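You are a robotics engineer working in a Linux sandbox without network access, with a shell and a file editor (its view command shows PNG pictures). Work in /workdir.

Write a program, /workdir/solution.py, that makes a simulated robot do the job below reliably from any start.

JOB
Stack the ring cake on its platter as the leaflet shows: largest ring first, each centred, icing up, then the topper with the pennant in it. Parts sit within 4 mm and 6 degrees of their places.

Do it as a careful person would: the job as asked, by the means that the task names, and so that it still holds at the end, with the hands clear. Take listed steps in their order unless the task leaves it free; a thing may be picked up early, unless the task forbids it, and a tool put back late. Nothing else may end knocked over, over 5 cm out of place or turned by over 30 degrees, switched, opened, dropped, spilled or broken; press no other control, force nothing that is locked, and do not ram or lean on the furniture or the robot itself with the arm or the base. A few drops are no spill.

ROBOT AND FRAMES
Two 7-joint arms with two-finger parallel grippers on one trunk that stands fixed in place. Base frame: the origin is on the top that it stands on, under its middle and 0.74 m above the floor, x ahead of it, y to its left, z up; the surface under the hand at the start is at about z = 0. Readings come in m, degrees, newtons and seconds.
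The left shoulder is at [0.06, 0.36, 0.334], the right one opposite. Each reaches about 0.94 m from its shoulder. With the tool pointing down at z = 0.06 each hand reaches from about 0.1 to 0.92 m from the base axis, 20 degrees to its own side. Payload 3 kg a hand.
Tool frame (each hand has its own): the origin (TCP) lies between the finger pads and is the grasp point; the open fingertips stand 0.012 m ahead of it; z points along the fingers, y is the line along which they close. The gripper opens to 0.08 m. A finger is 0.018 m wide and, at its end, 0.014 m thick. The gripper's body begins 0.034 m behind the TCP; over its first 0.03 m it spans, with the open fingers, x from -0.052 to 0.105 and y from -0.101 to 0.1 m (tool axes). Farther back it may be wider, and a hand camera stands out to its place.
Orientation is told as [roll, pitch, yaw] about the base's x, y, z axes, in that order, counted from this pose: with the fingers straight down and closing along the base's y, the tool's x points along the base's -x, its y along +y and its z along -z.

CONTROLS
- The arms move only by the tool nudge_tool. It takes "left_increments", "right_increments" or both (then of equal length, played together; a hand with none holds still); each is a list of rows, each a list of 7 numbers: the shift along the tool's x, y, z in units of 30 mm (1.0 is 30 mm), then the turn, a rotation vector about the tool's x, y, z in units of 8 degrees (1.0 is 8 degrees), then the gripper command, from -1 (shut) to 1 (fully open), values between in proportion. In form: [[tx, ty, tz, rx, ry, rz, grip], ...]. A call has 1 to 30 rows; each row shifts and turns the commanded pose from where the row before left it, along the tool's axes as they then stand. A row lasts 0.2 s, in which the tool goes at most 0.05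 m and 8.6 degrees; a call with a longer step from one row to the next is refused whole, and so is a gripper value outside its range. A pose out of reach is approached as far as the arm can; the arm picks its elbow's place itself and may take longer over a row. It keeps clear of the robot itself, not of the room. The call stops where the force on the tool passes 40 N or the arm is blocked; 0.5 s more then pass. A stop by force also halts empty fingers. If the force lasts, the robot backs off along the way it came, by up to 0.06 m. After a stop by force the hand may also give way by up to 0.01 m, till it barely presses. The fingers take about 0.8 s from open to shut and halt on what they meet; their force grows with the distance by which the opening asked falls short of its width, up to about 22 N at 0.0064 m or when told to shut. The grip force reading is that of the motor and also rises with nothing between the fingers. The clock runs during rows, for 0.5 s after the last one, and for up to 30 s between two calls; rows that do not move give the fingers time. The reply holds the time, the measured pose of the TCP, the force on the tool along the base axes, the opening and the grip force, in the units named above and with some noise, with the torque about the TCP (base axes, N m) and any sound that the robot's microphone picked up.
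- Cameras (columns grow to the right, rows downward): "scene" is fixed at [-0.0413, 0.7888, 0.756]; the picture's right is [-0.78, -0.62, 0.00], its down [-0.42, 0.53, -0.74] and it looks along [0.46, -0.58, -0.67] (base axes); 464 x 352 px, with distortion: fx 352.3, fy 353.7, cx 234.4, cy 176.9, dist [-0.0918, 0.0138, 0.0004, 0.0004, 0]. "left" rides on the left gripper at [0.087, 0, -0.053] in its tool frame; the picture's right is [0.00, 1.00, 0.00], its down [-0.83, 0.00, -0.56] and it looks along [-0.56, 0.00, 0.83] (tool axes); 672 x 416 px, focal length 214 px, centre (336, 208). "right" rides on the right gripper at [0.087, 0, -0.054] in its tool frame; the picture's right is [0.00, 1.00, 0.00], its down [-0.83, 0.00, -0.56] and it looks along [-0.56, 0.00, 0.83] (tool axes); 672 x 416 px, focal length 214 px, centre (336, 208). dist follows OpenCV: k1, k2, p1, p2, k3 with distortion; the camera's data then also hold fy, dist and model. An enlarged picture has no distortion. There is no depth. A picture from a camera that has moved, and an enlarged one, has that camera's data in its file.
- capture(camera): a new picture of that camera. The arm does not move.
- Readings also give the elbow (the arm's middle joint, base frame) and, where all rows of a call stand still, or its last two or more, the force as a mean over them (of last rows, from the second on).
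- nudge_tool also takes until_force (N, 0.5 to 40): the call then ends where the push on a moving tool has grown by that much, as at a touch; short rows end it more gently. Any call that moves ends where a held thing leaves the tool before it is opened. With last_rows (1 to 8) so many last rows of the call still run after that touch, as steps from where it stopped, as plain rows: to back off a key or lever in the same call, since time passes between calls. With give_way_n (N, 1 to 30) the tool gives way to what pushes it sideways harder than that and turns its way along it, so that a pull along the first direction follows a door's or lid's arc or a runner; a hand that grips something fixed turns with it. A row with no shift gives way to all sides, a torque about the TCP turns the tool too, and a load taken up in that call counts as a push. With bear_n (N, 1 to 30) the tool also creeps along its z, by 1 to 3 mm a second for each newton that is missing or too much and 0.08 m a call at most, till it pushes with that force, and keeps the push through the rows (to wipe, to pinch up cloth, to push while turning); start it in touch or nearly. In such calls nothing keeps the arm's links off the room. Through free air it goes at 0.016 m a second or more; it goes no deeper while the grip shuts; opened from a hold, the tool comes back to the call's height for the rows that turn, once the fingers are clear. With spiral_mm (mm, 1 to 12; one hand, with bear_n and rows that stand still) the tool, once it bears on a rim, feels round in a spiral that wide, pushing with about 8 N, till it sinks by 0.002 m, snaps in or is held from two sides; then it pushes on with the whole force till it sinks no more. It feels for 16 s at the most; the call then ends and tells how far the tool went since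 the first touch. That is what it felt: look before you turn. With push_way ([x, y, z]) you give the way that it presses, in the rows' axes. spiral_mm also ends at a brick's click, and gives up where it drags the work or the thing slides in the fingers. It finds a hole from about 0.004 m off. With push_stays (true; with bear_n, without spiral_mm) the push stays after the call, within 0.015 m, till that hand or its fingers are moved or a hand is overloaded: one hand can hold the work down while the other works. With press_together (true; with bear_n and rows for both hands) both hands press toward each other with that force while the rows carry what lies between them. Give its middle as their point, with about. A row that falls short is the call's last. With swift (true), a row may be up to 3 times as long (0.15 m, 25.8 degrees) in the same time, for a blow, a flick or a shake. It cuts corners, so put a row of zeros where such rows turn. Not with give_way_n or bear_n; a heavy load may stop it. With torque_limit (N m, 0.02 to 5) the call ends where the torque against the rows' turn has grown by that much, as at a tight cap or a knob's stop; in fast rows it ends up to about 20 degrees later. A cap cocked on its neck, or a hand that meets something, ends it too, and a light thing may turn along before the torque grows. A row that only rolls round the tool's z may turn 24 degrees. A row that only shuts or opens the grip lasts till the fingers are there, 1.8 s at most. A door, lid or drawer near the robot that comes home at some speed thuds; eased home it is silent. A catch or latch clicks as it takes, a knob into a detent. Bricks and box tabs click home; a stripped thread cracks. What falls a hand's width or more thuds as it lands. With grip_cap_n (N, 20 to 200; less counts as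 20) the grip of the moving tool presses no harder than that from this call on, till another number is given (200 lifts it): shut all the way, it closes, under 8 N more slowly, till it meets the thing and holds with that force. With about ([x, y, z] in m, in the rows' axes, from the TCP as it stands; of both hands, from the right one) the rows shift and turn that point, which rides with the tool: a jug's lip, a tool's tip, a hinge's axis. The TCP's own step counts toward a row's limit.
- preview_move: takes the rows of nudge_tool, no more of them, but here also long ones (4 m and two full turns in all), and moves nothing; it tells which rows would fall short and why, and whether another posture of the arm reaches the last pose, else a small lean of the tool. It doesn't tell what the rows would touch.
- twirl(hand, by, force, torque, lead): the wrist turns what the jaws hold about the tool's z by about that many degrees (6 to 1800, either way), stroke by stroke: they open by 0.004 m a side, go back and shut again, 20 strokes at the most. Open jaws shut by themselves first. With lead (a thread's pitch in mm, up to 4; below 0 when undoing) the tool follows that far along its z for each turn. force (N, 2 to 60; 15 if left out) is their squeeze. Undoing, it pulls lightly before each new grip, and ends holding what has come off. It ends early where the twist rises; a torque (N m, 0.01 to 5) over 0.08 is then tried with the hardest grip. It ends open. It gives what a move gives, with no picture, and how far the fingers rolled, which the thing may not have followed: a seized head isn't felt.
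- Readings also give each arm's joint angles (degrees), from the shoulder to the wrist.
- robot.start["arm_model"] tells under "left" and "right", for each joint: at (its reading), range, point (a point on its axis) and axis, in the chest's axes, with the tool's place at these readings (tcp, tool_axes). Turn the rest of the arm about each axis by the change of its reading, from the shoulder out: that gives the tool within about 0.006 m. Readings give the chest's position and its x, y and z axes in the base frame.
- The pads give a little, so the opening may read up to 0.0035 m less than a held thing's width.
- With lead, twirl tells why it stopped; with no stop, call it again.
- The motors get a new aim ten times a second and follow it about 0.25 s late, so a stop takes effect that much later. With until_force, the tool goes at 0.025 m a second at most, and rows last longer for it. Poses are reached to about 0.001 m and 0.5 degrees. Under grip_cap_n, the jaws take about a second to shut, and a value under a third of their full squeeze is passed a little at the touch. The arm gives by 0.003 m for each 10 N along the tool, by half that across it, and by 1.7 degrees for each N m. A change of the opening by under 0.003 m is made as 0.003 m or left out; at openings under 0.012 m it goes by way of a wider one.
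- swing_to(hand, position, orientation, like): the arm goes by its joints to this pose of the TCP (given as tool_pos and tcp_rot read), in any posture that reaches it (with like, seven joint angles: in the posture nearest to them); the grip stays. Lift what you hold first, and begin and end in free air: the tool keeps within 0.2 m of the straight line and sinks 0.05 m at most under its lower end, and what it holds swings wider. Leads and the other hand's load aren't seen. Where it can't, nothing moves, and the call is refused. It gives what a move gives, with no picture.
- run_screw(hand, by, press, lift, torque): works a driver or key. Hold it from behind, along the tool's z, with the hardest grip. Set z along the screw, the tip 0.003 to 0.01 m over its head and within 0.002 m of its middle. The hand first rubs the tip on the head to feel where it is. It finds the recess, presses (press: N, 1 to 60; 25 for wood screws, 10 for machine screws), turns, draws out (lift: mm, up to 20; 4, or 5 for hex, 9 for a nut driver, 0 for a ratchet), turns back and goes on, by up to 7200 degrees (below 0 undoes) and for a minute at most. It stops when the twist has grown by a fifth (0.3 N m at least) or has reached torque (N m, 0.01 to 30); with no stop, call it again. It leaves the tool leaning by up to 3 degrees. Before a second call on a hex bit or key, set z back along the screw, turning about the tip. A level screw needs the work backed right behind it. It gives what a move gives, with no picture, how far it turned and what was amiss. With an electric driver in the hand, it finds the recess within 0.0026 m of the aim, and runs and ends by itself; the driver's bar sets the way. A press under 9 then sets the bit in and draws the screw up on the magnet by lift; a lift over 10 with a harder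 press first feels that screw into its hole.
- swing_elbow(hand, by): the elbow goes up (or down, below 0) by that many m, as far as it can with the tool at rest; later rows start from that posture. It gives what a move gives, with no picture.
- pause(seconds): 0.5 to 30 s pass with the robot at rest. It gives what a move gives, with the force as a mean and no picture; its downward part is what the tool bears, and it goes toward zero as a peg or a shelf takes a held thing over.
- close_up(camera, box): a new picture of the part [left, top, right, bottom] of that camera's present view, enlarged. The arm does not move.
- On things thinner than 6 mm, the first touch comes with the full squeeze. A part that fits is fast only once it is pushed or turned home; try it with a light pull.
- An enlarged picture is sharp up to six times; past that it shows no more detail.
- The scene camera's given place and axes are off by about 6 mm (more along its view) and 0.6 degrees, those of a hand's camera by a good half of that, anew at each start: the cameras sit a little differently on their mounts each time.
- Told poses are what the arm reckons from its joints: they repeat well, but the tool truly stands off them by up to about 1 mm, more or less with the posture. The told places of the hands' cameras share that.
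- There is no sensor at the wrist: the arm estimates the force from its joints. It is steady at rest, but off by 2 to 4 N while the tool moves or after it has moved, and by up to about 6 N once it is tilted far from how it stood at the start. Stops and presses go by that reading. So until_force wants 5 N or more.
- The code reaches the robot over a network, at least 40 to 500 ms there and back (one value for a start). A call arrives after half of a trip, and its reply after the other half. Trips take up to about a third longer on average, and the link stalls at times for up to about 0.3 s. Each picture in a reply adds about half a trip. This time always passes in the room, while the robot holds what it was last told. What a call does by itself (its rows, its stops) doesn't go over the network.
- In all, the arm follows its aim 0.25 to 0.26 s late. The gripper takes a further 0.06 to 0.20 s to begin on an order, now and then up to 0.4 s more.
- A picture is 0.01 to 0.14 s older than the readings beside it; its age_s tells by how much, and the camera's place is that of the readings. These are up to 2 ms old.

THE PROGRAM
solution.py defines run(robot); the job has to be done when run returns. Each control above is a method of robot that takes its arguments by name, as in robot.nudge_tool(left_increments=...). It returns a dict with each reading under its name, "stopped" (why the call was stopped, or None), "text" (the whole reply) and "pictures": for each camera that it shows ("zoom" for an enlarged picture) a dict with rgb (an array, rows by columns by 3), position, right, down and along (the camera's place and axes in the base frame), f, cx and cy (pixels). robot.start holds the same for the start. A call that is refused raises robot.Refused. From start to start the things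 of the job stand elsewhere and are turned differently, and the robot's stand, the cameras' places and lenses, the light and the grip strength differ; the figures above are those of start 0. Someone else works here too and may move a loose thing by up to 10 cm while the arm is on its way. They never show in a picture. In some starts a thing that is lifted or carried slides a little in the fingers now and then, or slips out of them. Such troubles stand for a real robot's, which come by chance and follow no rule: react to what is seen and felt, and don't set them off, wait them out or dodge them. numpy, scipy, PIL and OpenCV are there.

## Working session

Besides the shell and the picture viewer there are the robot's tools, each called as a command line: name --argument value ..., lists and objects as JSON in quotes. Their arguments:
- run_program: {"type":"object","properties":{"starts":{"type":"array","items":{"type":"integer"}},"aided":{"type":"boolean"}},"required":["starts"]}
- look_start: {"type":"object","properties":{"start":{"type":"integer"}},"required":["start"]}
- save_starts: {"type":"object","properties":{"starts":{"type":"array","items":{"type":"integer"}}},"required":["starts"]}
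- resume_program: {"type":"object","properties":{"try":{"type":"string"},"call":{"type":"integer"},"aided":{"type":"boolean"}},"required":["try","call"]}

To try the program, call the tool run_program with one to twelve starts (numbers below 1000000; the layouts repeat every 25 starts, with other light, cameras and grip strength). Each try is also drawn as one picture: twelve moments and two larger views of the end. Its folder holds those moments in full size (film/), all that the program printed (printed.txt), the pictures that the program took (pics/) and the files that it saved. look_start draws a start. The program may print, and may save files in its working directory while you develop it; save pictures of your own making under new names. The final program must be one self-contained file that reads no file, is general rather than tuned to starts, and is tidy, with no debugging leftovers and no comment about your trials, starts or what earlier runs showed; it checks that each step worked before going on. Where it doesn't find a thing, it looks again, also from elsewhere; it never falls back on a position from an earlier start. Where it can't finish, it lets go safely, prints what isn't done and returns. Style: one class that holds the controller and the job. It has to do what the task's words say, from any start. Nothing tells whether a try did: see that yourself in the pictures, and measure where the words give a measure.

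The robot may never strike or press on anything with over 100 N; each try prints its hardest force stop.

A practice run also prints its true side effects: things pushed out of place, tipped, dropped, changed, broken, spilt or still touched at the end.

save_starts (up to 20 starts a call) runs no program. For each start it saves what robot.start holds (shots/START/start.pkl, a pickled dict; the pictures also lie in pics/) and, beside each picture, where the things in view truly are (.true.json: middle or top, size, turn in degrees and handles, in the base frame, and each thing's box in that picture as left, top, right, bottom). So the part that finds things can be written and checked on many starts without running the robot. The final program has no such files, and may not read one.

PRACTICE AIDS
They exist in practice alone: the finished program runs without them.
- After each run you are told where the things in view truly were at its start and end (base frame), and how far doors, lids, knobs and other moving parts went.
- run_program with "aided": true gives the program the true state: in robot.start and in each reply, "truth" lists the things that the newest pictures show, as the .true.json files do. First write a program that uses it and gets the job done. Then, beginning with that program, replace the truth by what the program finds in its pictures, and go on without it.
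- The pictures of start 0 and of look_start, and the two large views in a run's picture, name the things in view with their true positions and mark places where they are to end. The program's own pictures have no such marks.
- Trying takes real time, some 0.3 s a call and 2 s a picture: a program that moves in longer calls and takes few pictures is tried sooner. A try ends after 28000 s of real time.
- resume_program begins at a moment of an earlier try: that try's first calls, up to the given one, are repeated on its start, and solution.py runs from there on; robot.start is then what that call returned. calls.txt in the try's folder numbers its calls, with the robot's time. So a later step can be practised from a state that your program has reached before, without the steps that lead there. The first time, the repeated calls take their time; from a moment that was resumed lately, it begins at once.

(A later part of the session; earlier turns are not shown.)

```bash
cd /workdir; cat job.py
```

```text
"""Stacks a ring cake on its platter and crowns it with the topper and the pennant."""
import cv2
import numpy as np
from scipy.spatial.transform import Rotation

UP = np.array([0.0, 0.0, 1.0])
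FINGERS_DOWN = np.diag([-1.0, 1.0, -1.0])
HANDS = ("right", "left")
SIDE = {"right": -1, "left": 1}
SWING_HEIGHT = 0.32

RINGS = tuple(range(150, 40, -10))
RING_HEIGHT = 0.01325
RING_WALL = 0.0168
PLATTER_RADIUS = 0.089
PLATTER_HEIGHT = 0.020
TOPPER_HEIGHT = 0.031
PEG_LENGTH = 0.010
PENNANT_LENGTH = 0.085
TIP_AHEAD = 0.012


def frame(position, rotation=None):
    pose = np.eye(4)
    pose[:3, 3] = position
    if rotation is not None:
        pose[:3, :3] = rotation
    return pose


def turn(vector):
    return Rotation.from_rotvec(vector).as_matrix()


def facing(yaw, pitch=0.0):
    return Rotation.from_euler("yz", [pitch, yaw], degrees=True).as_matrix() @ FINGERS_DOWN


def raised(pose, height):
    return frame(height * UP) @ pose


def place_points(pose, points):
    return points @ pose[:3, :3].T + pose[:3, 3]


def circle(radius, height, count):
    angle = np.linspace(0, 2 * np.pi, count, endpoint=False)
    return np.c_[radius * np.cos(angle), radius * np.sin(angle), np.full(count, height)]


class RingCake:
    def __init__(self, robot):
        self.robot = robot
        self.readings = robot.start
        chest = np.array(robot.start["chest position"])
        self.shoulder = {h: chest + robot.start["arm_model"][h]["point"][0] for h in HANDS}
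        self.aim = {h: self.tool(h) for h in HANDS}
        self.opening = {h: 0.08 for h in HANDS}
        self.held = {h: None for h in HANDS}
        self.working = set(HANDS)
        self.things = {}
        self.fixtures = np.zeros((0, 4))
        self.board_z = 0.005

    # ------------------------------------------------------------------ controller

    def tool(self, hand):
        rotation = Rotation.from_euler("xyz", self.readings[hand + "_tcp_rot"], degrees=True)
        return frame(self.readings[hand + "_tool_pos"], rotation.as_matrix() @ FINGERS_DOWN)

    def nudge(self, hand, rows, **options):
        self.readings = self.robot.nudge_tool(**{hand + "_increments": rows}, **options)
        return self.readings["stopped"]

    def move(self, hand, path, step=0.04, settle=1, **options):
        grip = self.opening[hand] / 0.04 - 1
        rows, poses, last = [], [], self.aim[hand]
        for goal in path:
            shift = goal[:3, 3] - last[:3, 3]
            spin = Rotation.from_matrix(last[:3, :3].T @ goal[:3, :3]).as_rotvec()
            length = max(np.linalg.norm(shift) / step, np.degrees(np.linalg.norm(spin)) / 8.3)
            count = int(np.ceil(length - 1e-6))
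            for _ in range(count):
                rows.append([*(last[:3, :3].T @ shift / count / 0.03), *(np.degrees(spin) / count / 8), grip])
                last = frame(last[:3, 3] + shift / count, last[:3, :3] @ turn(spin / count))
                poses.append(last)
        rows += [[0.0] * 6 + [grip]] * settle
        poses += [last] * settle
        for first in range(0, len(rows), 30):
            stopped = self.nudge(hand, np.array(rows[first:first + 30]).tolist(), **options)
            self.aim[hand] = poses[first:first + 30][-1]
            if stopped or np.linalg.norm((self.tool(hand) - self.aim[hand])[:3, 3]) > 0.004:
                self.aim[hand] = self.tool(hand)
                return False
        return True

    def set_opening(self, hand, *widths):
        self.opening[hand] = widths[-1]
        rows = [[0.0] * 6 + [float(width / 0.04 - 1)] for width in widths + widths[-1:]]
        if self.nudge(hand, rows):
            self.aim[hand] = self.tool(hand)
        return self.readings[hand + "_gripper_width"], self.readings[hand + "_gripper_force"]

    def posture(self, hand, pose):
        axis = pose[:3, 2]
        flange = pose[:3, 3] - 0.207 * axis - self.shoulder[hand]
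        outward = pose[:3, :3].T @ flange
        across = np.hypot(*outward[:2]) - 0.088
        roll = (SIDE[hand] * np.degrees(np.arctan2(-outward[1], -outward[0])) + 225) % 360 - 225
        return across, np.hypot(across, outward[2]), roll

    def ease(self, hand, pose):
        across, span, roll = self.posture(hand, pose)
        return min((across - 0.218) / 0.05, (0.709 - span) / 0.03, (roll + 180) / 50, (95 - roll) / 40, 1.0)

    # ------------------------------------------------------------------ room

    def shape(self, name):
        if name in RINGS:
            parts = [(circle(name / 2000 - RING_WALL / 2, RING_HEIGHT / 2, name // 3), RING_WALL / 2)]
        elif name == "platter":
            parts = [(circle(radius, -0.01, count), 0.01) for radius, count in ((0.08, 60), (0.05, 20), (0.02, 8))]
        elif name == "topper":
            parts = [(circle(0.011, 0.003, 10), 0.005), (np.outer([0.001, 0.012, 0.022], UP), 0.012)]
        else:
            flag = [[0, -out, z] for z in (0.058, 0.065, 0.072) for out in np.arange(0.006, 0.04, 0.006)]
            parts = [(np.outer(np.arange(0.004, 0.082, 0.004), UP), 0.0045), (np.array(flag), 0.004)]
        return np.vstack([np.c_[points, np.full(len(points), radius)] for points, radius in parts])

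    def obstacles(self, *ignored):
        balls = [self.fixtures]
        for name, pose in self.things.items():
            if name not in ignored:
                shape = self.shape(name)
                balls.append(np.c_[place_points(pose, shape[:, :3]), shape[:, 3]])
        return np.vstack(balls)

    def hand_boxes(self, opening, load=None):
        spans = [(-0.02, 0.02, -0.102, 0.102, -0.11, -0.034), (-0.055, 0.03, -0.018, 0.018, -0.11, -0.05),
                 (0.02, 0.118, -0.016, 0.016, -0.1, -0.048), (-0.05, 0.05, -0.05, 0.093, -0.3, -0.11)]
        for side in (1, -1):
            for half, thick, back, front in ((0.009, 0.014, -0.008, TIP_AHEAD), (0.0105, 0.021, -0.02, -0.008),
                                             (0.0105, 0.026, -0.034, -0.02)):
                spans.append((-half, half, *sorted((side * opening / 2, side * (opening / 2 + thick))), back, front))
        spans = np.array(spans)
        centres, halves = (spans[:, ::2] + spans[:, 1::2]) / 2, (spans[:, 1::2] - spans[:, ::2]) / 2
        if load:
            shape = self.shape(load[0])[::2]
            centres = np.vstack([centres, place_points(load[1], shape[:, :3])])
            halves = np.vstack([halves, 0.8 * np.repeat(shape[:, 3:], 3, axis=1)])
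        return centres, halves

    def clearance(self, pose, boxes, balls):
        local = (balls[:, :3] - pose[:3, 3]) @ pose[:3, :3]
        near = (np.abs(local[:, :2]).max(1) < 0.18) & (local[:, 2] < 0.14)
        outside = np.abs(local[near, None] - boxes[0]) - boxes[1]
        gaps = np.linalg.norm(np.maximum(outside, 0), axis=2) + np.minimum(outside.max(2), 0) - balls[near, 3:]
        return gaps.min(initial=0.05)

    def travel(self, hand, goal):
        for other in self.working - {hand}:
            self.park(other)
        self.working.add(hand)
        return self.swing(hand, goal)

    def swing(self, hand, goal):
        start, above = (raised(pose, max(0, SWING_HEIGHT - pose[2, 3])) for pose in (self.aim[hand], goal))
        self.move(hand, [start], step=0.048, settle=0)
        flange = above[:3, 3] - 0.207 * above[:3, 2] - self.shoulder[hand]
        like = [-SIDE[hand] * np.degrees(np.arctan2(flange[1], flange[0])), 0, 0, 120, 0, 60, self.posture(hand, above)[2]]
        angles = Rotation.from_matrix(above[:3, :3] @ FINGERS_DOWN).as_euler("xyz", degrees=True)
        try:
            self.readings = self.robot.swing_to(hand=hand, position=above[:3, 3].tolist(), orientation=angles.tolist(),
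                                                like=[float(angle) for angle in like])
        except self.robot.Refused:
            return self.cross(hand, goal)
        self.aim[hand] = self.tool(hand) if self.readings["stopped"] else above
        return self.move(hand, [goal], step=0.048)

    def cross(self, hand, goal):
        start, load, base = self.aim[hand], self.held[hand], self.shoulder[hand]
        ends = np.array([start[:3, 3], goal[:3, 3]]) - base
        swing = np.radians(SIDE[hand] * (self.posture(hand, goal)[2] - self.posture(hand, start)[2]))
        swing += np.diff(np.arctan2(ends[:, 1], ends[:, 0]))[0]
        lean = Rotation.from_matrix((turn(swing * UP) @ start[:3, :3]).T @ goal[:3, :3]).as_rotvec()
        step = 0.028 if load else 0.04
        count = int(max(np.linalg.norm((ends[1] - ends[0])[:2]) / step,
                        np.degrees(np.hypot(swing, np.linalg.norm(lean))) / 7.5)) + 1
        nearest = min(0.34, *np.hypot(ends[:, 0], ends[:, 1]))
        boxes = self.hand_boxes(self.opening[hand], load)
        balls = self.obstacles(load and load[0])
        margin, floor = (0.012, 0.028) if load else (0.025, 0.05)
        path = []
        for part in np.linspace(0, 1, count + 1):
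            point = ends[0] + part * (ends[1] - ends[0])
            point[:2] *= max(1, nearest / np.hypot(*point[:2]))
            pose = frame(base + point, turn(part * swing * UP) @ start[:3, :3] @ turn(part * lean))
            if load:
                pose[2, 3] = min(start[2, 3], goal[2, 3])
            lowest = (place_points(pose, boxes[0])[:, 2] - boxes[1] @ np.abs(pose[2, :3])).min()
            pose[2, 3] += max(0, self.board_z + floor - lowest)
            while self.clearance(pose, boxes, balls) < margin and pose[2, 3] < 0.4:
                pose[2, 3] += 0.005
            path.append(pose)
        heights = np.array([pose[2, 3] for pose in path])
        heights = np.max([heights, np.r_[heights[1:], 0], np.r_[0, heights[:-1]]], axis=0)
        heights = np.minimum(np.maximum.accumulate(heights), np.maximum.accumulate(heights[::-1])[::-1])
        for pose, height in zip(path, heights):
            pose[2, 3] = height
        return self.move(hand, path + [goal], step=0.04 if load else 0.048)

    def park(self, hand):
        base = self.shoulder[hand]
        self.working.discard(hand)
        return self.swing(hand, frame(base + [0.3, 0.26 * SIDE[hand], 0.04], facing(0)))

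    def view_pose(self, hand, eye, pitch):
        best, best_score = None, -np.inf
        boxes, balls = self.hand_boxes(self.opening[hand]), self.obstacles()
        roll = self.posture(hand, self.aim[hand])[2]
        for yaw in range(0, 360, 15):
            rotation = facing(yaw, pitch)
            pose = frame(eye - rotation @ [0.087, 0, -0.053], rotation)
            ease = self.ease(hand, pose)
            score = ease - abs(self.posture(hand, pose)[2] - roll) / 180
            if ease > 0 and score > best_score and self.clearance(pose, boxes, balls) > 0.025:
                best, best_score = pose, score
        return best

    # ------------------------------------------------------------------ planning

    def seat(self, name):
        platter = self.things["platter"][:3, 3]
        if name in RINGS:
            return frame(platter + RINGS.index(name) * RING_HEIGHT * UP)
        if name == "topper":
            return frame([*self.things[RINGS[-1]][:2, 3], platter[2] + len(RINGS) * RING_HEIGHT])
        return frame(self.things["topper"][:3, 3] + 0.012 * UP)

    def grip_plan(self, name):
        if name == "topper":
            return [0.0], TOPPER_HEIGHT - 0.002, 0.042
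        if name == "pennant":
            return [0.0], 0.071, 0.024
        if name <= 70:
            return [0.0], TIP_AHEAD + 0.0015, min(0.08, name / 1000 + 0.016)
        reach = name / 2000 - RING_WALL / 2
        return [reach, -reach], TIP_AHEAD + 0.0015, 0.031

    def grip_choices(self, hand, name, pose, offset, balls):
        _, height, opening = self.grip_plan(name)
        boxes = self.hand_boxes(opening)
        balls = balls[np.linalg.norm(balls[:, :2] - pose[:2, 3], axis=1) < 0.25]
        choices = []
        for yaw in ((90, 270) if name == "pennant" else range(0, 360, 10)):
            rotation = facing(yaw)
            grasp = frame(pose[:3, 3] + height * UP + offset * rotation[:, 1], rotation)
            ease = min(self.ease(hand, grasp), self.ease(hand, raised(grasp, 0.05)))
            if ease > 0:
                room = min(self.clearance(raised(grasp, z), boxes, balls) for z in (0, 0.03))
                if room > 0.001:
                    choices.append((ease + 2 * min(room / 0.012, 1), self.posture(hand, grasp)[2], grasp))
        return choices

    def plan(self, name, goal):
        best, best_score = None, -np.inf
        stack = [ring for ring in RINGS if ring in self.things
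                 and np.linalg.norm((self.things[ring] - self.things["platter"])[:2, 3]) < 0.01] + ["platter"]
        def others(pose):
            on_stack = np.linalg.norm((pose - self.things["platter"])[:2, 3]) < 0.02
            return self.obstacles(name, *(stack if on_stack else []))
        for hand in HANDS:
            for offset in self.grip_plan(name)[0]:
                picks = self.grip_choices(hand, name, self.things[name], offset, others(self.things[name]))
                drops = self.grip_choices(hand, name, goal, offset, others(goal)) if picks else []
                roll = self.posture(hand, self.aim[hand])[2]
                for pick_score, pick_roll, grasp in picks:
                    for drop_score, drop_roll, release in drops:
                        swing = np.degrees(np.arccos(np.clip(grasp[:3, 0] @ release[:3, 0], -1, 1)))
                        if abs(drop_roll - pick_roll) > 150 or (name == "pennant" and swing > 1):
                            continue
                        score = pick_score + drop_score - swing / 150 - abs(pick_roll - roll) / 500
                        score += 0.5 * (hand == "right")
                        if score > best_score:
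                            best, best_score = (hand, grasp, release), score
        return best

    def free_spot(self, name):
        (x0, y0), (x1, y1) = self.board
        radius = name / 2000
        spots = np.array([[x, y, self.board_z] for x in np.arange(x0 + radius + 0.01, x1 - radius - 0.02, 0.01)
                          for y in np.arange(y0 + radius + 0.03, y1 - radius, 0.01)])
        balls = self.obstacles(name)
        balls = balls[balls[:, 2] < 0.06]
        room = np.array([(np.linalg.norm(balls[:, :2] - spot[:2], axis=1) - balls[:, 3]).min() for spot in spots])
        away = np.linalg.norm(spots - self.things[name][:3, 3], axis=1)
        off_platter = np.linalg.norm((spots - self.things["platter"][:3, 3])[:, :2], axis=1) - PLATTER_RADIUS
        score = 8 * np.minimum(room - radius, 0.035) + 3 * np.minimum(off_platter - radius, 0.05) - away
        for index in np.argsort(-score):
            hover = frame(spots[index] + 0.05 * UP, facing(0))
            if room[index] > radius + 0.008 and min(self.ease(hand, hover) for hand in HANDS) > 0.7:
                return frame(spots[index])
        return None

    # ------------------------------------------------------------------ handling

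    def close_on(self, hand, name):
        if name not in RINGS:
            width = 0.024 if name == "topper" else 0.006
            reading, force = self.set_opening(hand, width + 0.003, max(width - 0.0065, 0))
            return abs(reading - width) < 0.003 and force > 8
        if name <= 70:
            size = name / 1000
            _, force = self.set_opening(hand, size + 0.002, size - 0.001, size - 0.004)
            if force < 2.5:
                _, force = self.set_opening(hand, size - 0.007)
            return True
        _, force = self.set_opening(hand, 0.019, 0.016, 0.013)
        if force < 6.5:
            _, force = self.set_opening(hand, 0.010)
        return force > 1.5

    def let_go(self, hand, name):
        self.held[hand] = None
        self.set_opening(hand, self.grip_plan(name)[2])
        self.move(hand, [raised(self.aim[hand], 0.03)], step=0.015, settle=0)

    def pick(self, hand, name, grasp):
        self.opening[hand] = self.grip_plan(name)[2]
        for height in (0.075, 0.024):
            before = self.things[name][:3, 3].copy()
            target = raised(grasp, height)
            if not (self.travel(hand, target) if height > 0.05 else self.move(hand, [target])):
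                return False
            if not self.see(hand, name, "look%d" % (height * 1000)):
                return False
            shift = self.things[name][:3, 3] - before
            if np.linalg.norm(shift) > 0.006:
                return False
            grasp = frame([*shift[:2], 0]) @ grasp
        self.move(hand, [raised(grasp, 0.017)], settle=0)
        if not self.move(hand, [grasp], step=0.003, until_force=6):
            self.move(hand, [raised(self.aim[hand], 0.04)])
            return False
        if not self.close_on(hand, name):
            self.let_go(hand, name)
            return False
        self.held[hand] = (name, np.linalg.inv(self.tool(hand)) @ self.things[name])
        self.move(hand, [raised(grasp, 0.028)], step=0.012)
        return self.see_held(hand, "lift")

    def put(self, hand, name, goal, release):
        stacking = goal is None
        def target(gap):
            spot = (self.seat(name) if stacking else goal)[:3, 3]
            return frame(spot + gap * UP - release[:3, :3] @ self.held[hand][1][:3, 3], release[:3, :3])
        above = 0.014 + (PEG_LENGTH if name == "topper" else 0.02 if name == "pennant" else 0)
        arrived = self.cross(hand, target(above))
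        if not self.see_held(hand, "over"):
            return False
        if not arrived and not (self.cross(hand, target(above)) and self.see_held(hand, "over")):
            return False
        self.before_lowering(hand, name, target)
        self.move(hand, [target(above - 0.008)], settle=0)
        self.move(hand, [target(0.0007)], step=0.002, until_force=5)
        self.at_release(hand, name)
        self.let_go(hand, name)
        return True

    def check_view(self, hand, name):
        centre = self.things[name][:3, 3]
        for h in (hand, "right"):
            pose = self.view_pose(h, centre + 0.19 * UP, 22)
            if pose is not None:
                self.travel(h, pose)
                return self.see(h, name, "check")

    def seated(self, name):
        offset = (self.things[name] - self.seat(name))[:3, 3]
        return np.hypot(*offset[:2]) < 0.0025 and abs(offset[2]) < 0.005

    def install(self, name):
        for _ in range(6):
            if self.seated(name):
                return True
            goal = None
            plan = self.plan(name, self.seat(name))
            if plan is None and name in RINGS:
                goal = self.free_spot(name)
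                plan = self.plan(name, goal)
            if plan is None:
                return False
            hand, grasp, release = plan
            self.note("plan", name, hand, goal, grasp, release)
            if self.pick(hand, name, grasp) and self.put(hand, name, goal, release):
                self.things[name] = self.seat(name) if goal is None else goal
                if goal is None:
                    self.check_view(hand, name)
            else:
                self.recover(hand, name)
        return self.seated(name)

    def run(self):
        self.survey()
        for name in (*RINGS, "topper", "pennant"):
            if not self.install(name):
                print("not done:", name)
                break
        for hand in list(self.working):
            self.park(hand)
```

```bash
cd /workdir; cat > an11.py <<'E'
import json,glob,sys
for k in (0,1,3,5,6,7,8,10):
    L=[json.loads(l) for l in open(f'runs/011_start{k}/cyc.txt')]
    print('== start',k,len(L))
    last=None;i=0
    for c in L:
        i = i+1 if c['D']==last else 0; last=c['D']
        R=c['R'];S=c['S']
        spike=max(r[1] for r in R)>18 or min(r[0] for r in R)<c['w']-1.2
        slip=any(s[2]>3 for s in S); st=any(r[2] for r in R)
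        if spike or slip or st:
            print(c['D'],'#',i,'w',c['w'],'wait',c['wait'],' '.join('%.1f/%.1f%s'%(r[0],r[1],'!' if r[2] else '') for r in R),'| dz',[s[2] for s in S],'tilt',[s[3] for s in S],'dt %.1f'%(R[1][3]-R[0][3]))
E
python3 an11.py
```

```text
== start 0 29
150 # 0 w 10 wait 0 14.8/16.9 13.5/10.3 3.0/0.0! | dz [0.9, 27.2] tilt [0, 0] dt 1.2
120 # 2 w 13 wait 0 11.6/21.7! 12.7/0.2 | dz [28.2] tilt [0] dt 1.7
130 # 3 w 13 wait 0 11.2/18.9! 10.1/16.7 12.9/0.0 | dz [0.2, 27.6] tilt [0, 0] dt 1.2
70 # 2 w 64 wait 0 65.0/3.7 67.1/8.1 64.4/0.3! | dz [0.9, 26.0] tilt [0, 0] dt 1.2
60 # 0 w 52 wait 0 52.2/2.7 52.1/2.7! 52.1/3.1 52.1/3.2 52.2/2.2 | dz [0.2, 0.9, 0.6, 0.2] tilt [0, 0, 0, 0] dt 0.8
== start 1 32
140 # 0 w 13 wait 1 15.0/7.5 13.9/4.4 13.2/3.8 13.2/2.9 13.2/3.5 13.0/2.2! | dz [2.7, 4.7, 4.9, 1.4] tilt [2, 3, 3, 0] dt 1.6
140 # 3 w 13 wait 1 13.9/2.1 11.7/26.5 12.5/0.1 | dz [28.1] tilt [0] dt 1.6
140 # 4 w 12 wait 1 11.7/0.4 11.7/0.4 11.7/0.1 | dz [27.7] tilt [0] dt 1.7
140 # 5 w 10 wait 1 10.6/2.9 9.9/1.7 10.1/2.0! 10.3/3.2 10.3/2.9 9.7/0.9! | dz [2.0, 5.3, 5.6, 1.0] tilt [1, 4, 5, 0] dt 1.7
140 # 6 w 10 wait 0 11.0/4.5 10.6/3.1 10.6/3.3 10.6/2.7 9.9/1.0! | dz [3.1, 4.2, 4.9, 1.2] tilt [2, 3, 4, 0] dt 1.3
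150 # 0 w 13 wait 1 15.4/9.8 14.1/6.1 14.1/3.6 14.1/3.8 14.1/3.4 13.6/2.5 | dz [4.0, 4.4, 3.9, 1.2] tilt [3, 3, 3, 0] dt 1.7
150 # 3 w 13 wait 1 14.7/6.0 14.1/3.8 13.6/3.3 13.9/3.2 13.6/3.6 13.2/1.6 | dz [2.1, 3.0, 4.3, 1.4] tilt [1, 2, 3, 0] dt 1.7
150 # 4 w 12 wait 1 11.7/26.6 11.9/0.0 11.9/0.1! 11.9/0.1 | dz [7.2, 28.0] tilt [0, 0] dt 1.6
130 # 0 w 12 wait 1 13.6/5.0 13.0/3.2 12.8/2.1 12.8/2.8 12.8/2.6 12.3/1.5 | dz [2.8, 3.6, 3.8, 0.9] tilt [2, 3, 3, 0] dt 1.7
130 # 1 w 13 wait 0 13.2/11.7 10.6/27.0! 12.5/0.0 | dz [0.4, 26.6] tilt [0, 0] dt 0.7
70 # 1 w 64 wait 1 64.2/1.6 64.0/1.3 64.0/1.0! 64.0/1.2 64.0/1.7! 64.0/1.2! | dz [0.5, 0.2, 0.5, 0.6] tilt [0, 0, 0, 0] dt 1.7
== start 3 38
140 # 1 w 9 wait 0 12.2/12.1 9.3/0.1! | dz [28.4] tilt [0] dt 1.1
150 # 0 w 12 wait 1 13.9/6.3 13.0/4.8 12.8/4.0 12.8/3.5 12.8/3.8 12.2/2.0 | dz [2.9, 2.5, 3.3, 0.7] tilt [2, 2, 2, 0] dt 1.7
150 # 2 w 10 wait 0 12.5/7.6 9.3/0.1! | dz [27.7] tilt [0] dt 1.2
120 # 3 w 13 wait 0 13.6/3.1 13.3/1.8 13.3/2.4 13.3/2.0 13.0/0.5! | dz [0.9, 1.4, 2.5, 0.6] tilt [1, 1, 2, 0] dt 1.2
100 # 1 w 10 wait 1 15.1/16.9 13.0/11.9 9.6/0.1! | dz [27.4] tilt [0] dt 1.6
70 # 0 w 66 wait 0 66.4/2.0 66.1/1.0! 66.1/1.3 66.1/1.3 66.1/0.9 | dz [0.1, 0.3, 0.4, 0.8] tilt [0, 0, 0, 0] dt 0.7
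== start 5 18
140 # 0 w 10 wait 1 12.2/19.4 9.9/45.0 8.0/44.6! 9.1/0.0 | dz [0.5, 27.5] tilt [0, 0] dt 1.6
150 # 2 w 10 wait 1 11.0/12.1 6.8/45.1 9.5/0.0! 9.5/0.1 | dz [7.8, 24.5] tilt [0, 10] dt 1.7
120 # 0 w 10 wait 1 11.8/18.1 11.4/12.3 11.4/11.9 11.0/12.0 11.0/11.6 11.0/11.7 | dz [0.3, 0.1, 0.0, 0.4] tilt [0, 0, 0, 0] dt 1.7
120 # 2 w 11 wait 0 8.7/37.7! 11.0/0.0 | dz [27.9] tilt [0] dt 1.3
100 # 0 w 13 wait 0 14.8/18.4 13.7/7.1 13.7/6.3 13.7/7.4 13.7/7.4 | dz [0.2, 0.4, 0.5, 0.3] tilt [0, 0, 0, 0] dt 1.3
100 # 1 w 10 wait 1 12.5/22.5 11.0/13.1 11.4/9.0 11.4/9.7 11.4/9.0 11.4/9.5 | dz [0.8, 0.4, 0.9, 0.3] tilt [0, 0, 0, 0] dt 1.7
130 # 0 w 12 wait 1 12.9/6.5 12.5/5.3 9.9/44.5! 11.8/0.1 | dz [0.5, 28.7] tilt [0, 0] dt 1.7
60 # 0 w 52 wait 1 50.2/4.7! 52.4/0.0 52.1/0.0! | dz [26.8] tilt [0] dt 1.7
60 # 1 w 56 wait 0 54.7/1.4! 54.7/1.0 54.7/1.3 54.7/1.4 54.7/0.8 | dz [0.3, 0.4, 0.8, 1.1] tilt [0, 0, 0, 0] dt 1.3
== start 6 32
140 # 0 w 11 wait 0 14.5/18.1 12.8/9.4 12.5/8.4 12.5/8.8 12.5/7.9 | dz [1.5, 1.2, 0.9, 1.0] tilt [0, 1, 1, 0] dt 1.9
140 # 2 w 12 wait 0 12.5/16.3 10.1/33.8! 11.7/0.1 | dz [0.6, 27.6] tilt [0, 0] dt 1.0
150 # 0 w 12 wait 0 13.2/5.3 12.8/3.7 12.8/3.5 12.8/3.5 12.3/2.2! | dz [2.8, 4.7, 6.2, 0.7] tilt [2, 4, 5, 0] dt 1.3
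150 # 5 w 12 wait 0 11.4/8.1 10.8/5.2 10.3/4.6 10.3/4.3 10.3/4.2 | dz [0.4, 0.5, 0.7, 0.7] tilt [0, 0, 0, 0] dt 1.3
150 # 6 w 12 wait 1 12.3/0.2 12.3/0.4 12.3/0.0 | dz [28.1] tilt [0] dt 1.8
120 # 2 w 13 wait 1 14.1/4.7 13.4/2.9 13.2/2.2 13.2/2.6 13.2/2.6 13.2/1.3! | dz [2.1, 2.4, 2.9, 0.5] tilt [2, 2, 3, 0] dt 1.7
120 # 3 w 13 wait 1 14.3/4.2 13.9/2.5 10.8/33.8! 13.4/0.1 | dz [0.7, 27.8] tilt [1, 0] dt 1.7
60 # 0 w 56 wait 0 56.1/1.1 55.9/0.9! 56.3/1.9 56.1/1.5 56.1/1.6 | dz [1.0, 1.0, 1.3, 0.7] tilt [0, 0, 0, 0] dt 0.8
60 # 1 w 54 wait 0 55.0/3.9! 54.3/1.7 54.3/1.7 54.3/1.6 54.3/1.5 | dz [1.3, 0.6, 0.3, 0.5] tilt [0, 0, 0, 0] dt 1.3
== start 7 30
140 # 0 w 12 wait 0 12.5/3.2 10.2/29.2! 11.8/0.0 | dz [0.5, 27.5] tilt [0, 0] dt 1.0
150 # 2 w 9 wait 1 13.8/18.3 12.0/12.4 11.8/11.8 11.6/12.0 11.5/11.1 12.0/12.4 | dz [0.3, 0.5, 1.0, -6.0] tilt [0, 0, 1, 6] dt 1.6
150 # 3 w 11 wait 1 12.1/3.5 11.8/2.3 12.1/3.8 12.1/3.0 12.2/3.9 11.3/1.0 | dz [4.5, 6.2, 8.1, 1.1] tilt [4, 5, 6, 0] dt 1.7
150 # 4 w 12 wait 1 11.6/25.9 12.2/0.1 12.2/0.1 | dz [27.4] tilt [0] dt 1.6
150 # 5 w 11 wait 0 12.1/2.2 9.0/24.5! 8.4/22.2 11.2/0.1 | dz [0.8, 1.1, 28.9] tilt [0, 0, 0] dt 1.1
120 # 2 w 13 wait 1 13.0/0.1 13.0/0.0 13.0/0.1 | dz [28.1] tilt [0] dt 1.6
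100 # 1 w 10 wait 0 14.6/20.1 13.0/12.0 12.8/11.2 12.6/10.5 12.6/9.9 | dz [0.8, 0.2, 0.9, 1.3] tilt [0, 0, 0, 0] dt 1.2
80 # 3 w 13 wait 0 10.7/28.9! 12.6/0.1 | dz [28.1] tilt [0] dt 1.2
130 # 1 w 13 wait 1 13.4/1.2 13.3/1.2 13.9/3.0 13.9/2.5 14.0/3.0 13.1/0.8! | dz [7.8, 10.2, 11.6, 1.0] tilt [7, 9, 11, 0] dt 1.6
70 # 0 w 64 wait 0 64.2/0.7 64.1/1.5! 64.1/1.6 64.1/0.4 64.1/0.9 | dz [0.4, 0.7, 0.2, 0.4] tilt [0, 0, 0, 0] dt 0.7
70 # 2 w 64 wait 0 64.1/1.7 64.2/2.1 64.2/2.0 64.1/1.9! 64.2/1.7 | dz [0.2, 0.2, 0.5, 0.7] tilt [0, 0, 0, 0] dt 1.3
60 # 1 w 56 wait 0 56.2/1.0 56.0/1.4! 56.0/0.7 56.0/1.4 56.0/0.9 | dz [1.0, 0.7, 0.5, 0.3] tilt [0, 0, 0, 0] dt 0.7
== start 8 35
140 # 3 w 10 wait 0 13.3/13.6 11.7/9.4 9.0/0.0! | dz [0.8, 28.2] tilt [0, 0] dt 1.3
150 # 3 w 12 wait 1 12.1/0.4 12.1/0.4 12.1/0.0 | dz [27.8] tilt [0] dt 1.7
150 # 4 w 11 wait 1 12.1/2.7 11.7/1.7 12.1/4.0 12.5/3.9 12.5/3.8 11.3/1.5! | dz [5.8, 8.8, 10.5, 0.7] tilt [4, 7, 8, 0] dt 1.7
150 # 5 w 13 wait 1 14.4/5.7 13.7/4.0 13.7/4.1 13.7/3.4 13.7/3.3 13.3/2.4! | dz [1.8, 2.7, 3.8, 0.4] tilt [2, 2, 4, 0] dt 1.7
150 # 6 w 12 wait 1 12.5/7.5 9.0/20.4 12.1/0.1! 12.9/2.0 | dz [2.8, 18.6] tilt [0, 12] dt 1.6
120 # 0 w 9 wait 0 12.9/15.2 12.1/12.2 16.0/0.5 | dz [0.7, 20.5] tilt [0, 13] dt 1.3
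120 # 3 w 9 wait 0 13.7/22.9 12.1/14.4 11.3/12.5 11.3/12.2 11.3/11.4 | dz [4.3, 4.4, 4.5, 3.0] tilt [4, 3, 4, 0] dt 1.8
80 # 2 w 13 wait 0 13.7/6.0 10.5/30.0! 13.3/0.2 | dz [1.3, 27.5] tilt [0, 0] dt 0.8
130 # 1 w 9 wait 1 12.1/13.4 10.5/20.4 10.5/5.6 10.5/5.7 10.5/5.6 10.5/6.0 | dz [0.6, 0.9, 0.7, 0.7] tilt [0, 0, 0, 0] dt 1.6
== start 10 37
140 # 0 w 11 wait 1 14.4/19.1 13.0/10.6 12.6/10.4 12.5/10.0 12.5/9.2 12.5/9.3 | dz [1.0, 1.3, 1.7, 0.9] tilt [0, 0, 0, 0] dt 1.6
140 # 2 w 10 wait 1 13.9/21.1 12.2/11.7 12.0/11.2 11.8/11.0 11.8/10.4 11.7/10.8 | dz [0.4, 0.4, 0.9, 0.5] tilt [0, 0, 0, 0] dt 1.6
140 # 3 w 9 wait 0 12.5/20.2 11.0/12.0 10.9/12.0 10.9/11.5 10.9/11.2 | dz [1.5, 1.4, 1.0, 1.0] tilt [0, 0, 0, 0] dt 1.1
140 # 6 w 11 wait 0 9.1/31.4! 11.2/0.2 | dz [28.8] tilt [0] dt 1.7
150 # 6 w 12 wait 0 12.8/3.2 12.8/3.2 12.8/2.7 13.0/3.8 12.5/1.5 | dz [4.6, 5.7, 8.2, 1.2] tilt [3, 4, 6, 0] dt 1.1
120 # 1 w 13 wait 1 12.8/0.3 12.8/0.6 13.3/1.8 13.3/2.1 13.3/1.7 12.6/0.3 | dz [5.2, 6.8, 8.3, 0.4] tilt [4, 6, 8, 0] dt 1.5
120 # 3 w 13 wait 0 13.0/0.0 13.0/0.1 | dz [27.9] tilt [0] dt 1.2
130 # 1 w 13 wait 0 13.4/2.6 13.4/2.9 13.4/2.3 13.4/2.9 13.0/1.0! | dz [3.1, 4.6, 4.6, 0.7] tilt [3, 4, 5, 0] dt 1.1
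130 # 4 w 13 wait 0 12.6/0.0 12.6/0.1 | dz [27.6] tilt [0] dt 1.1
70 # 0 w 66 wait 0 66.2/1.0 66.1/1.6! 66.1/1.0 66.1/1.0 66.1/1.0 | dz [-0.0, 1.0, 0.2, 0.3] tilt [0, 0, 0, 0] dt 0.7
60 # 1 w 52 wait 0 51.8/0.4! 52.5/1.7 52.5/1.0 52.5/2.2 52.5/1.7 | dz [1.1, 1.0, 0.7, 0.4] tilt [0, 0, 0, 0] dt 1.2
```

```bash
cd /workdir; cat dev.py; cat vis.py
```

```text
import sys,pickle,time; sys.path.insert(0,'/workdir')
from job import *
def key(t):
    k=t['name'].split()[-1]
    return k
class Spy:
    """logs every call; keeps the truth"""
    def __init__(s,robot):
        s.r=robot; s.start=robot.start; s.Refused=robot.Refused; s.log=[]; s.T={}; s.tag=''; s.held=None; s.time=0; s.last=robot.start; s.upd('start',robot.start,{})
    def upd(s,m,r,kw):
        if 'time' in r: s.time=r['time']; s.last=r
        for t in r.get('truth',[]):
            k=key(t)
            if k=='ring': k=int(round(max(t['size'])*100)*10)
            if k in s.T and k!=s.held and k not in('t-shirt',) and np.linalg.norm(np.subtract(t['centre'],s.T[k]['centre']))>.0025: print('   MOVED',k,s.T[k]['centre'],t['centre'],'tilt',t.get('tilt'),m,s.time,'L',s.last['left_tool_pos'],'R',s.last['right_tool_pos'])
            s.T[k]=t
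        if r.get('stopped') or r.get('heard') or 'out of reach' in r.get('text',''): print('   !',s.time,m,str(r.get('stopped'))[:110],r.get('heard'),[l[:200] for l in r.get('text','').split('\n') if 'out of reach' in l][:1] or '')
        s.log.append(dict(m=m,tag=s.tag,r={k:v for k,v in r.items() if k not in('text','truth','pictures')},pictures=r.get('pictures'),T=dict(s.T),held=s.held,last={k:v for k,v in s.last.items() if k.startswith(('left','right','time'))}))
    def __getattr__(s,m):
        f=getattr(s.r,m)
        def call(**kw):
            try: r=f(**kw)
            except s.Refused as e: print('   REFUSED',m,kw if m=='swing_to' else '',e); raise
            s.upd(m,r,kw); return r
        return call
class Aided(RingCake):
    def true(s,k):
        t=s.robot.T[k]; c=np.array(t['centre'],float)
        if k in RINGS: c[2]-=.0068
        elif k=='platter': c[2]+=.01
        elif k=='topper': c[2]-=.0105
        else: c+=[0,.0185 if True else 0,-.042]
        return frame(c)
    def note(s,w,name,hand,goal,grasp,release):
        f=lambda T:(T[:3,3].round(3).tolist(),round(np.degrees(np.arctan2(-T[1,0],-T[0,0]))))
        print(name,hand,'relay' if goal is not None else '',f(grasp),f(release),s.robot.time)
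    def pic(s,h,tag):
        s.robot.tag=tag; s.lp=s.robot.capture(camera=h)['pictures'][h]; s.robot.tag=''
    def zoom(s,h,tag,P,k):
        p=s.lp; d=P-p['position']; z=d@p['along']; u=p['cx']+p['f']*(d@p['right'])/z; v=p['cy']+p['f']*(d@p['down'])/z
        u=np.clip(u,336/k,672-336/k); v=np.clip(v,208/k,416-208/k); s.robot.tag='zoom '+tag
        s.robot.close_up(camera=h,box=[float(u-336/k),float(v-208/k),float(u+336/k),float(v+208/k)]); s.robot.tag=''
    def see(s,h,name,tag):
        s.pic(h,'%s %s'%(tag,name))
        if name not in RINGS: s.zoom(h,'%s %s'%(tag,name),s.things[name][:3,3]+(.02 if name=='topper' else .045)*UP,3 if name=='topper' else 2)
        for k in s.things: s.things[k]=s.true(k)
        if tag=='check': print('   placed',((s.things[name]-s.seat(name))[:3,3]*1000).round(),s.robot.T[name]['tilt'],s.robot.T[name]['foot_top_z'],s.robot.T[name]['yaw'])
        return True
    def close_on(s,h,name):
        s.robot.held=name; ok=super().close_on(h,name); s.g=(s.opening[h],s.readings[h+'_gripper_width'],s.readings[h+'_gripper_force']); return ok
    def let_go(s,h,name):
        super().let_go(h,name); s.robot.held=None
    def see_held(s,h,tag):
        name=s.held[h][0]; s.pic(h,'%s %s'%(tag,name)); T=s.true(name); rel=np.linalg.inv(s.tool(h))@T
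        if name not in RINGS: s.zoom(h,'%s %s'%(tag,name),T[:3,3]+(.005 if name=='topper' else .02)*UP,3)
        d=(rel-s.held[h][1])[:3,3]*1000
        print('   ',tag,s.g if tag=='lift' else '',d.round(1),'tilt',s.robot.T[name]['tilt'],s.readings[h+'_gripper_width'],s.readings[h+'_gripper_force'],s.robot.time)
        s.things[name]=T
        if np.linalg.norm(d)>20:
            print('   LOST',name,s.robot.T[name],s.tool(h)[:3,3]); s.held[h]=None; return False
        if name!='pennant': s.held[h]=(name,rel)
        return True
    def recover(s,h,name):
        if s.held[h] is None and s.opening[h]<s.grip_plan(name)[2]:
            s.let_go(h,name); s.things[name]=s.true(name)
            pose=s.view_pose(h,np.r_[s.things[name][:2,3],.3],22)
            if pose is not None: s.travel(h,pose); s.pic(h,'lost %s'%name)
            s.pic('scene','lost scene'); s.things[name]=s.true(name); print('   now',s.robot.T[name])
            t=s.robot.T[name]['tilt']
            if 12<t<168 or (name not in RINGS and t>12): raise Stop
    def before_lowering(s,h,name,target):
        if name in RINGS: return
        o='left'; P=s.seat(name)[:3,3]+(.005 if name=='topper' else .025)*UP
        R=facing(-135,-37); look=R@[-.56,0,.83]
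        pose=frame(P-.26*look-R@[.087,0,-.053],R); s.opening[o]=.08
        s.cross(o,pose); s.pic(o,'side %s'%name); s.zoom(o,'side %s'%name,P,6 if name=='topper' else 4); s.P=P
        s.move(h,[target(.013 if name=='topper' else .022)]); s.zoom(o,'side2 %s'%name,P,6); lp=s.lp
        s.pic(h,'near %s'%name); s.zoom(h,'near %s'%name,P,4 if name=='topper' else 6); s.lp=lp
    def at_release(s,h,name):
        if name in RINGS: return
        print('   release at',s.tool(h)[:3,3],s.readings[h+'_wrist_force'],s.robot.T[name]); s.zoom('left','in %s'%name,s.P,4)
        s.held[h]=None; s.set_opening(h,s.grip_plan(name)[2]); s.zoom('left','released %s'%name,s.P,3); print('   released',s.robot.T[name]); s.park('left')
    def seated(s,name):
        if name=='pennant': return np.linalg.norm((s.things[name]-s.seat(name))[:2,3])<.03 and s.things[name][2,3]>.15
        return super().seated(name)
    def survey(s):
        by=[s.robot.T[k]['centre'][1]+d for k,d in(('board',0),(150,.35),(140,.17),('topper',-.13),(120,.09),(110,-.29)) if k in s.robot.T][0]
        s.board=((.195,by-.44),(.525,by+.44))
        Y,Z=np.meshgrid(np.arange(by-.44,by+.44,.015),np.arange(0,.27,.015)); A=np.c_[.535+.5*Z.ravel(),Y.ravel(),Z.ravel(),0*Z.ravel()]
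        A=A[np.abs(A[:,1]-by)<.23]
        X,Z=np.meshgrid(np.arange(.2,.53,.015),np.arange(0,.15,.015)); B=np.c_[X.ravel(),by-.445+0*X.ravel(),Z.ravel(),0*Z.ravel()]
        s.fixtures=np.vstack([A,B])
        for h in('left','right'): s.park(h)
        for h,sg in(('left',1),('right',-1)):
            V={'left':(([.42,.34,.26],0,22),([.42,.40,.17],-110,10),([.42,.30,.15],70,0)),'right':(([.40,-.08,.26],0,22),([.38,-.1,.17],110,10),([.38,.1,.15],-70,0))}[h]
            for p,yaw,pitch in V:
                s.travel(h,frame(p,facing(yaw,pitch))); s.pic(h,'survey')
        for k in(*RINGS,'platter','topper','pennant'): s.things[k]=s.true(k)
        s.fixtures=np.vstack([s.fixtures,[[*s.things['topper'][:2,3],.005,.024],[*s.things['pennant'][:2,3],.01,.018]]])
class Stop(Exception): pass
def run(robot):
    sys.stdout=open('out.txt','w',buffering=1); spy=Spy(robot); j=Aided(spy)
    try: j.run()
    except Stop: print('STOP')
    finally: pickle.dump(spy.log,open('log.pkl','wb'))
import pickle,numpy as np,cv2
from job import *
SEC=(0.0087,0.0067,0.005)
def make_view(p,hand):
    rgb=p['rgb'].astype(np.float32)
    eye=frame(p['position'],Rotation.from_matrix(np.c_[p['right'],p['down'],p['along']]).as_matrix())
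    return dict(rgb=rgb,eye=eye,f=p['f'],c=np.array([p['cx'],p['cy']])-.5,hand=hand)
def project(v,eye,P):
    q=(P-eye[:3,3])@eye[:3,:3]
    return v['c']+v['f']*q[...,:2]/np.maximum(q[...,2:],1e-3),q
def ring_outline(D,C):
    a,b,r=SEC; n=max(48,int(D*.8)); th=np.tile(np.linspace(0,2*np.pi,n,endpoint=False),2); sg=np.repeat([1,-1],n)
    er=np.c_[np.cos(th),np.sin(th),0*th]; Rc=D/2000+.00035-a
    A=er@C-Rc; B=C[2]-RING_HEIGHT/2; ph=np.arctan2(B,A)+sg*np.pi/2
    for _ in range(2):
        h=(a-r)*abs(np.cos(ph))+(b-r)*abs(np.sin(ph))+r
        ph=np.arctan2(B,A)+sg*np.arccos(np.clip(h/np.hypot(A,B),-1,1))
    N=np.cos(ph)[:,None]*er+np.outer(np.sin(ph),UP)
    P=(Rc+(a-r)*np.sign(np.cos(ph)))[:,None]*er+np.outer(RING_HEIGHT/2+(b-r)*np.sign(np.sin(ph)),UP)+r*N
    return P,N
def edges(v,eye,name,pose,reach):
    inv=np.linalg.inv(pose); P,N=ring_outline(name,place_points(inv,eye[:3,3])); P=place_points(pose,P); N=N@inv[:3,:3]
    u,q=project(v,eye,P); n=(N@eye[:3,:3])[:,:2]; n/=np.linalg.norm(n,axis=1)[:,None]
    t=np.arange(-reach-2.5,reach+2.6,.5); S=(u[:,None]+t[:,None]*n[:,None]).astype(np.float32)
    c=cv2.remap(v['rgb'],S[...,0],S[...,1],cv2.INTER_LINEAR,borderValue=(np.nan,)*3)
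    w=(c[...,0]-c[...,2])/(c.sum(2)+20); drop=np.nan_to_num(w[:,:-10]+w[:,2:-8]-w[:,8:-2]-w[:,10:])/2
    drop*=np.nan_to_num(w[:,:-10])>.2
    k=np.argmax(drop*(1-.3*(t[5:-5]/reach)**2),1); i=np.arange(len(k)); win=c[i[:,None],k[:,None]+np.arange(11)]
    d=win[:,:2].mean(1)-win[:,-2:].mean(1); d=np.c_[d[:,0]-d[:,2],0*k,d[:,2]-d[:,0]]
    g=-np.diff((win*d[:,None]).sum(2),axis=1); g=np.maximum(g-.4*g.max(1)[:,None],0)
    off=t[k]+(g@(np.arange(10)*.5+.25))/(g.sum(1)+1e-9)
    ok=(drop[i,k]>.15)&(q[:,2]>.02)&np.isfinite(off)
    G=v['f']/q[:,2:]*np.c_[n,-(n*q[:,:2]).sum(1)/q[:,2]]@eye[:3,:3].T
    return P[ok],G[ok],off[ok],(u+off[:,None]*n)[ok],len(P)
def step(x,pose,axis):
    R=turn(x[3:6]); M=np.eye(3)+x[6]*np.outer(axis,axis)
    return frame(pose[:3,3]+x[:3],R@M@pose[:3,:3])
def fit(views,things,mount,cal=False,reaches=(8,5,3,2,2)):
    names=list(things); n=7*len(names); x=np.zeros(n+12)
    sig=np.r_[np.concatenate([things[k][1] for k in names]),np.tile([.004]*3+[.007]*3,2) if cal else np.full(12,1e-9)]
    for reach in reaches:
        J=[];r=[];info={}
        for iv,v in enumerate(views):
            m=n+6*HANDS.index(v['hand']); eye=v['eye']@mount[v['hand']]@frame(x[m:m+3],turn(x[m+3:m+6]))
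            for i,k in enumerate(names):
                pose=step(x[7*i:],things[k][0],things[k][2])
                if (pose[:3,3]-eye[:3,3])@eye[:3,2]<.04: continue
                P,G,off,px,tot=edges(v,eye,k,pose,reach)
                if len(P)<12: continue
                j=np.zeros((len(P),n+12)); d=P-pose[:3,3]; ax=things[k][2]
                j[:,7*i:7*i+7]=np.c_[G,np.cross(d,G),(G@ax)*(d@ax)]
                j[:,m:m+6]=-np.c_[G@eye[:3,:3],np.cross(P-eye[:3,3],G)@eye[:3,:3]]
                J.append(j); r.append(off); info[iv,k]=(px,off,tot)
        if not J: return None
        J=np.vstack(J)*sig; r=np.concatenate(r); dx=np.zeros(n+12)
        for _ in range(4):
            w=1/(1+((r-J@dx)/(.25*reach))**2)/1.0
            H=(J.T*w)@J+np.eye(n+12); dx=np.linalg.solve(H,(J.T*w)@r-x/sig)
        x+=dx*sig
    if cal:
        for i,h in enumerate(HANDS): m=n+6*i; mount[h]=mount[h]@frame(x[m:m+3],turn(x[m+3:m+6]))
    return {k:(step(x[7*i:],things[k][0],things[k][2]),x[7*i:7*i+7]) for i,k in enumerate(names)},info,x[n:]
def true(e,k):
    c=np.array(e['T'][k]['centre'],float); c[2]-=.0068; return frame(c)
def hand_of(e): return [h for h in HANDS if h in e['pictures']][0]
def tool_of(e,h): return frame(e['last'][h+'_tool_pos'],Rotation.from_euler('xyz',e['last'][h+'_tcp_rot'],degrees=True).as_matrix()@FINGERS_DOWN)
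def calib(L):
    E=[e for e in L if e['tag']=='survey']; V=[make_view(e['pictures'][hand_of(e)],hand_of(e)) for e in E]; mount={h:np.eye(4) for h in HANDS}
    th={k:(true(E[-1],k),[.01,.01,.0003,1e-9,1e-9,1e-9,1e-9],UP) for k in RINGS}
    out,info,m=fit(V,th,mount,True,(10,6,4,3,2,2))
    return mount,out,info,m,th
```

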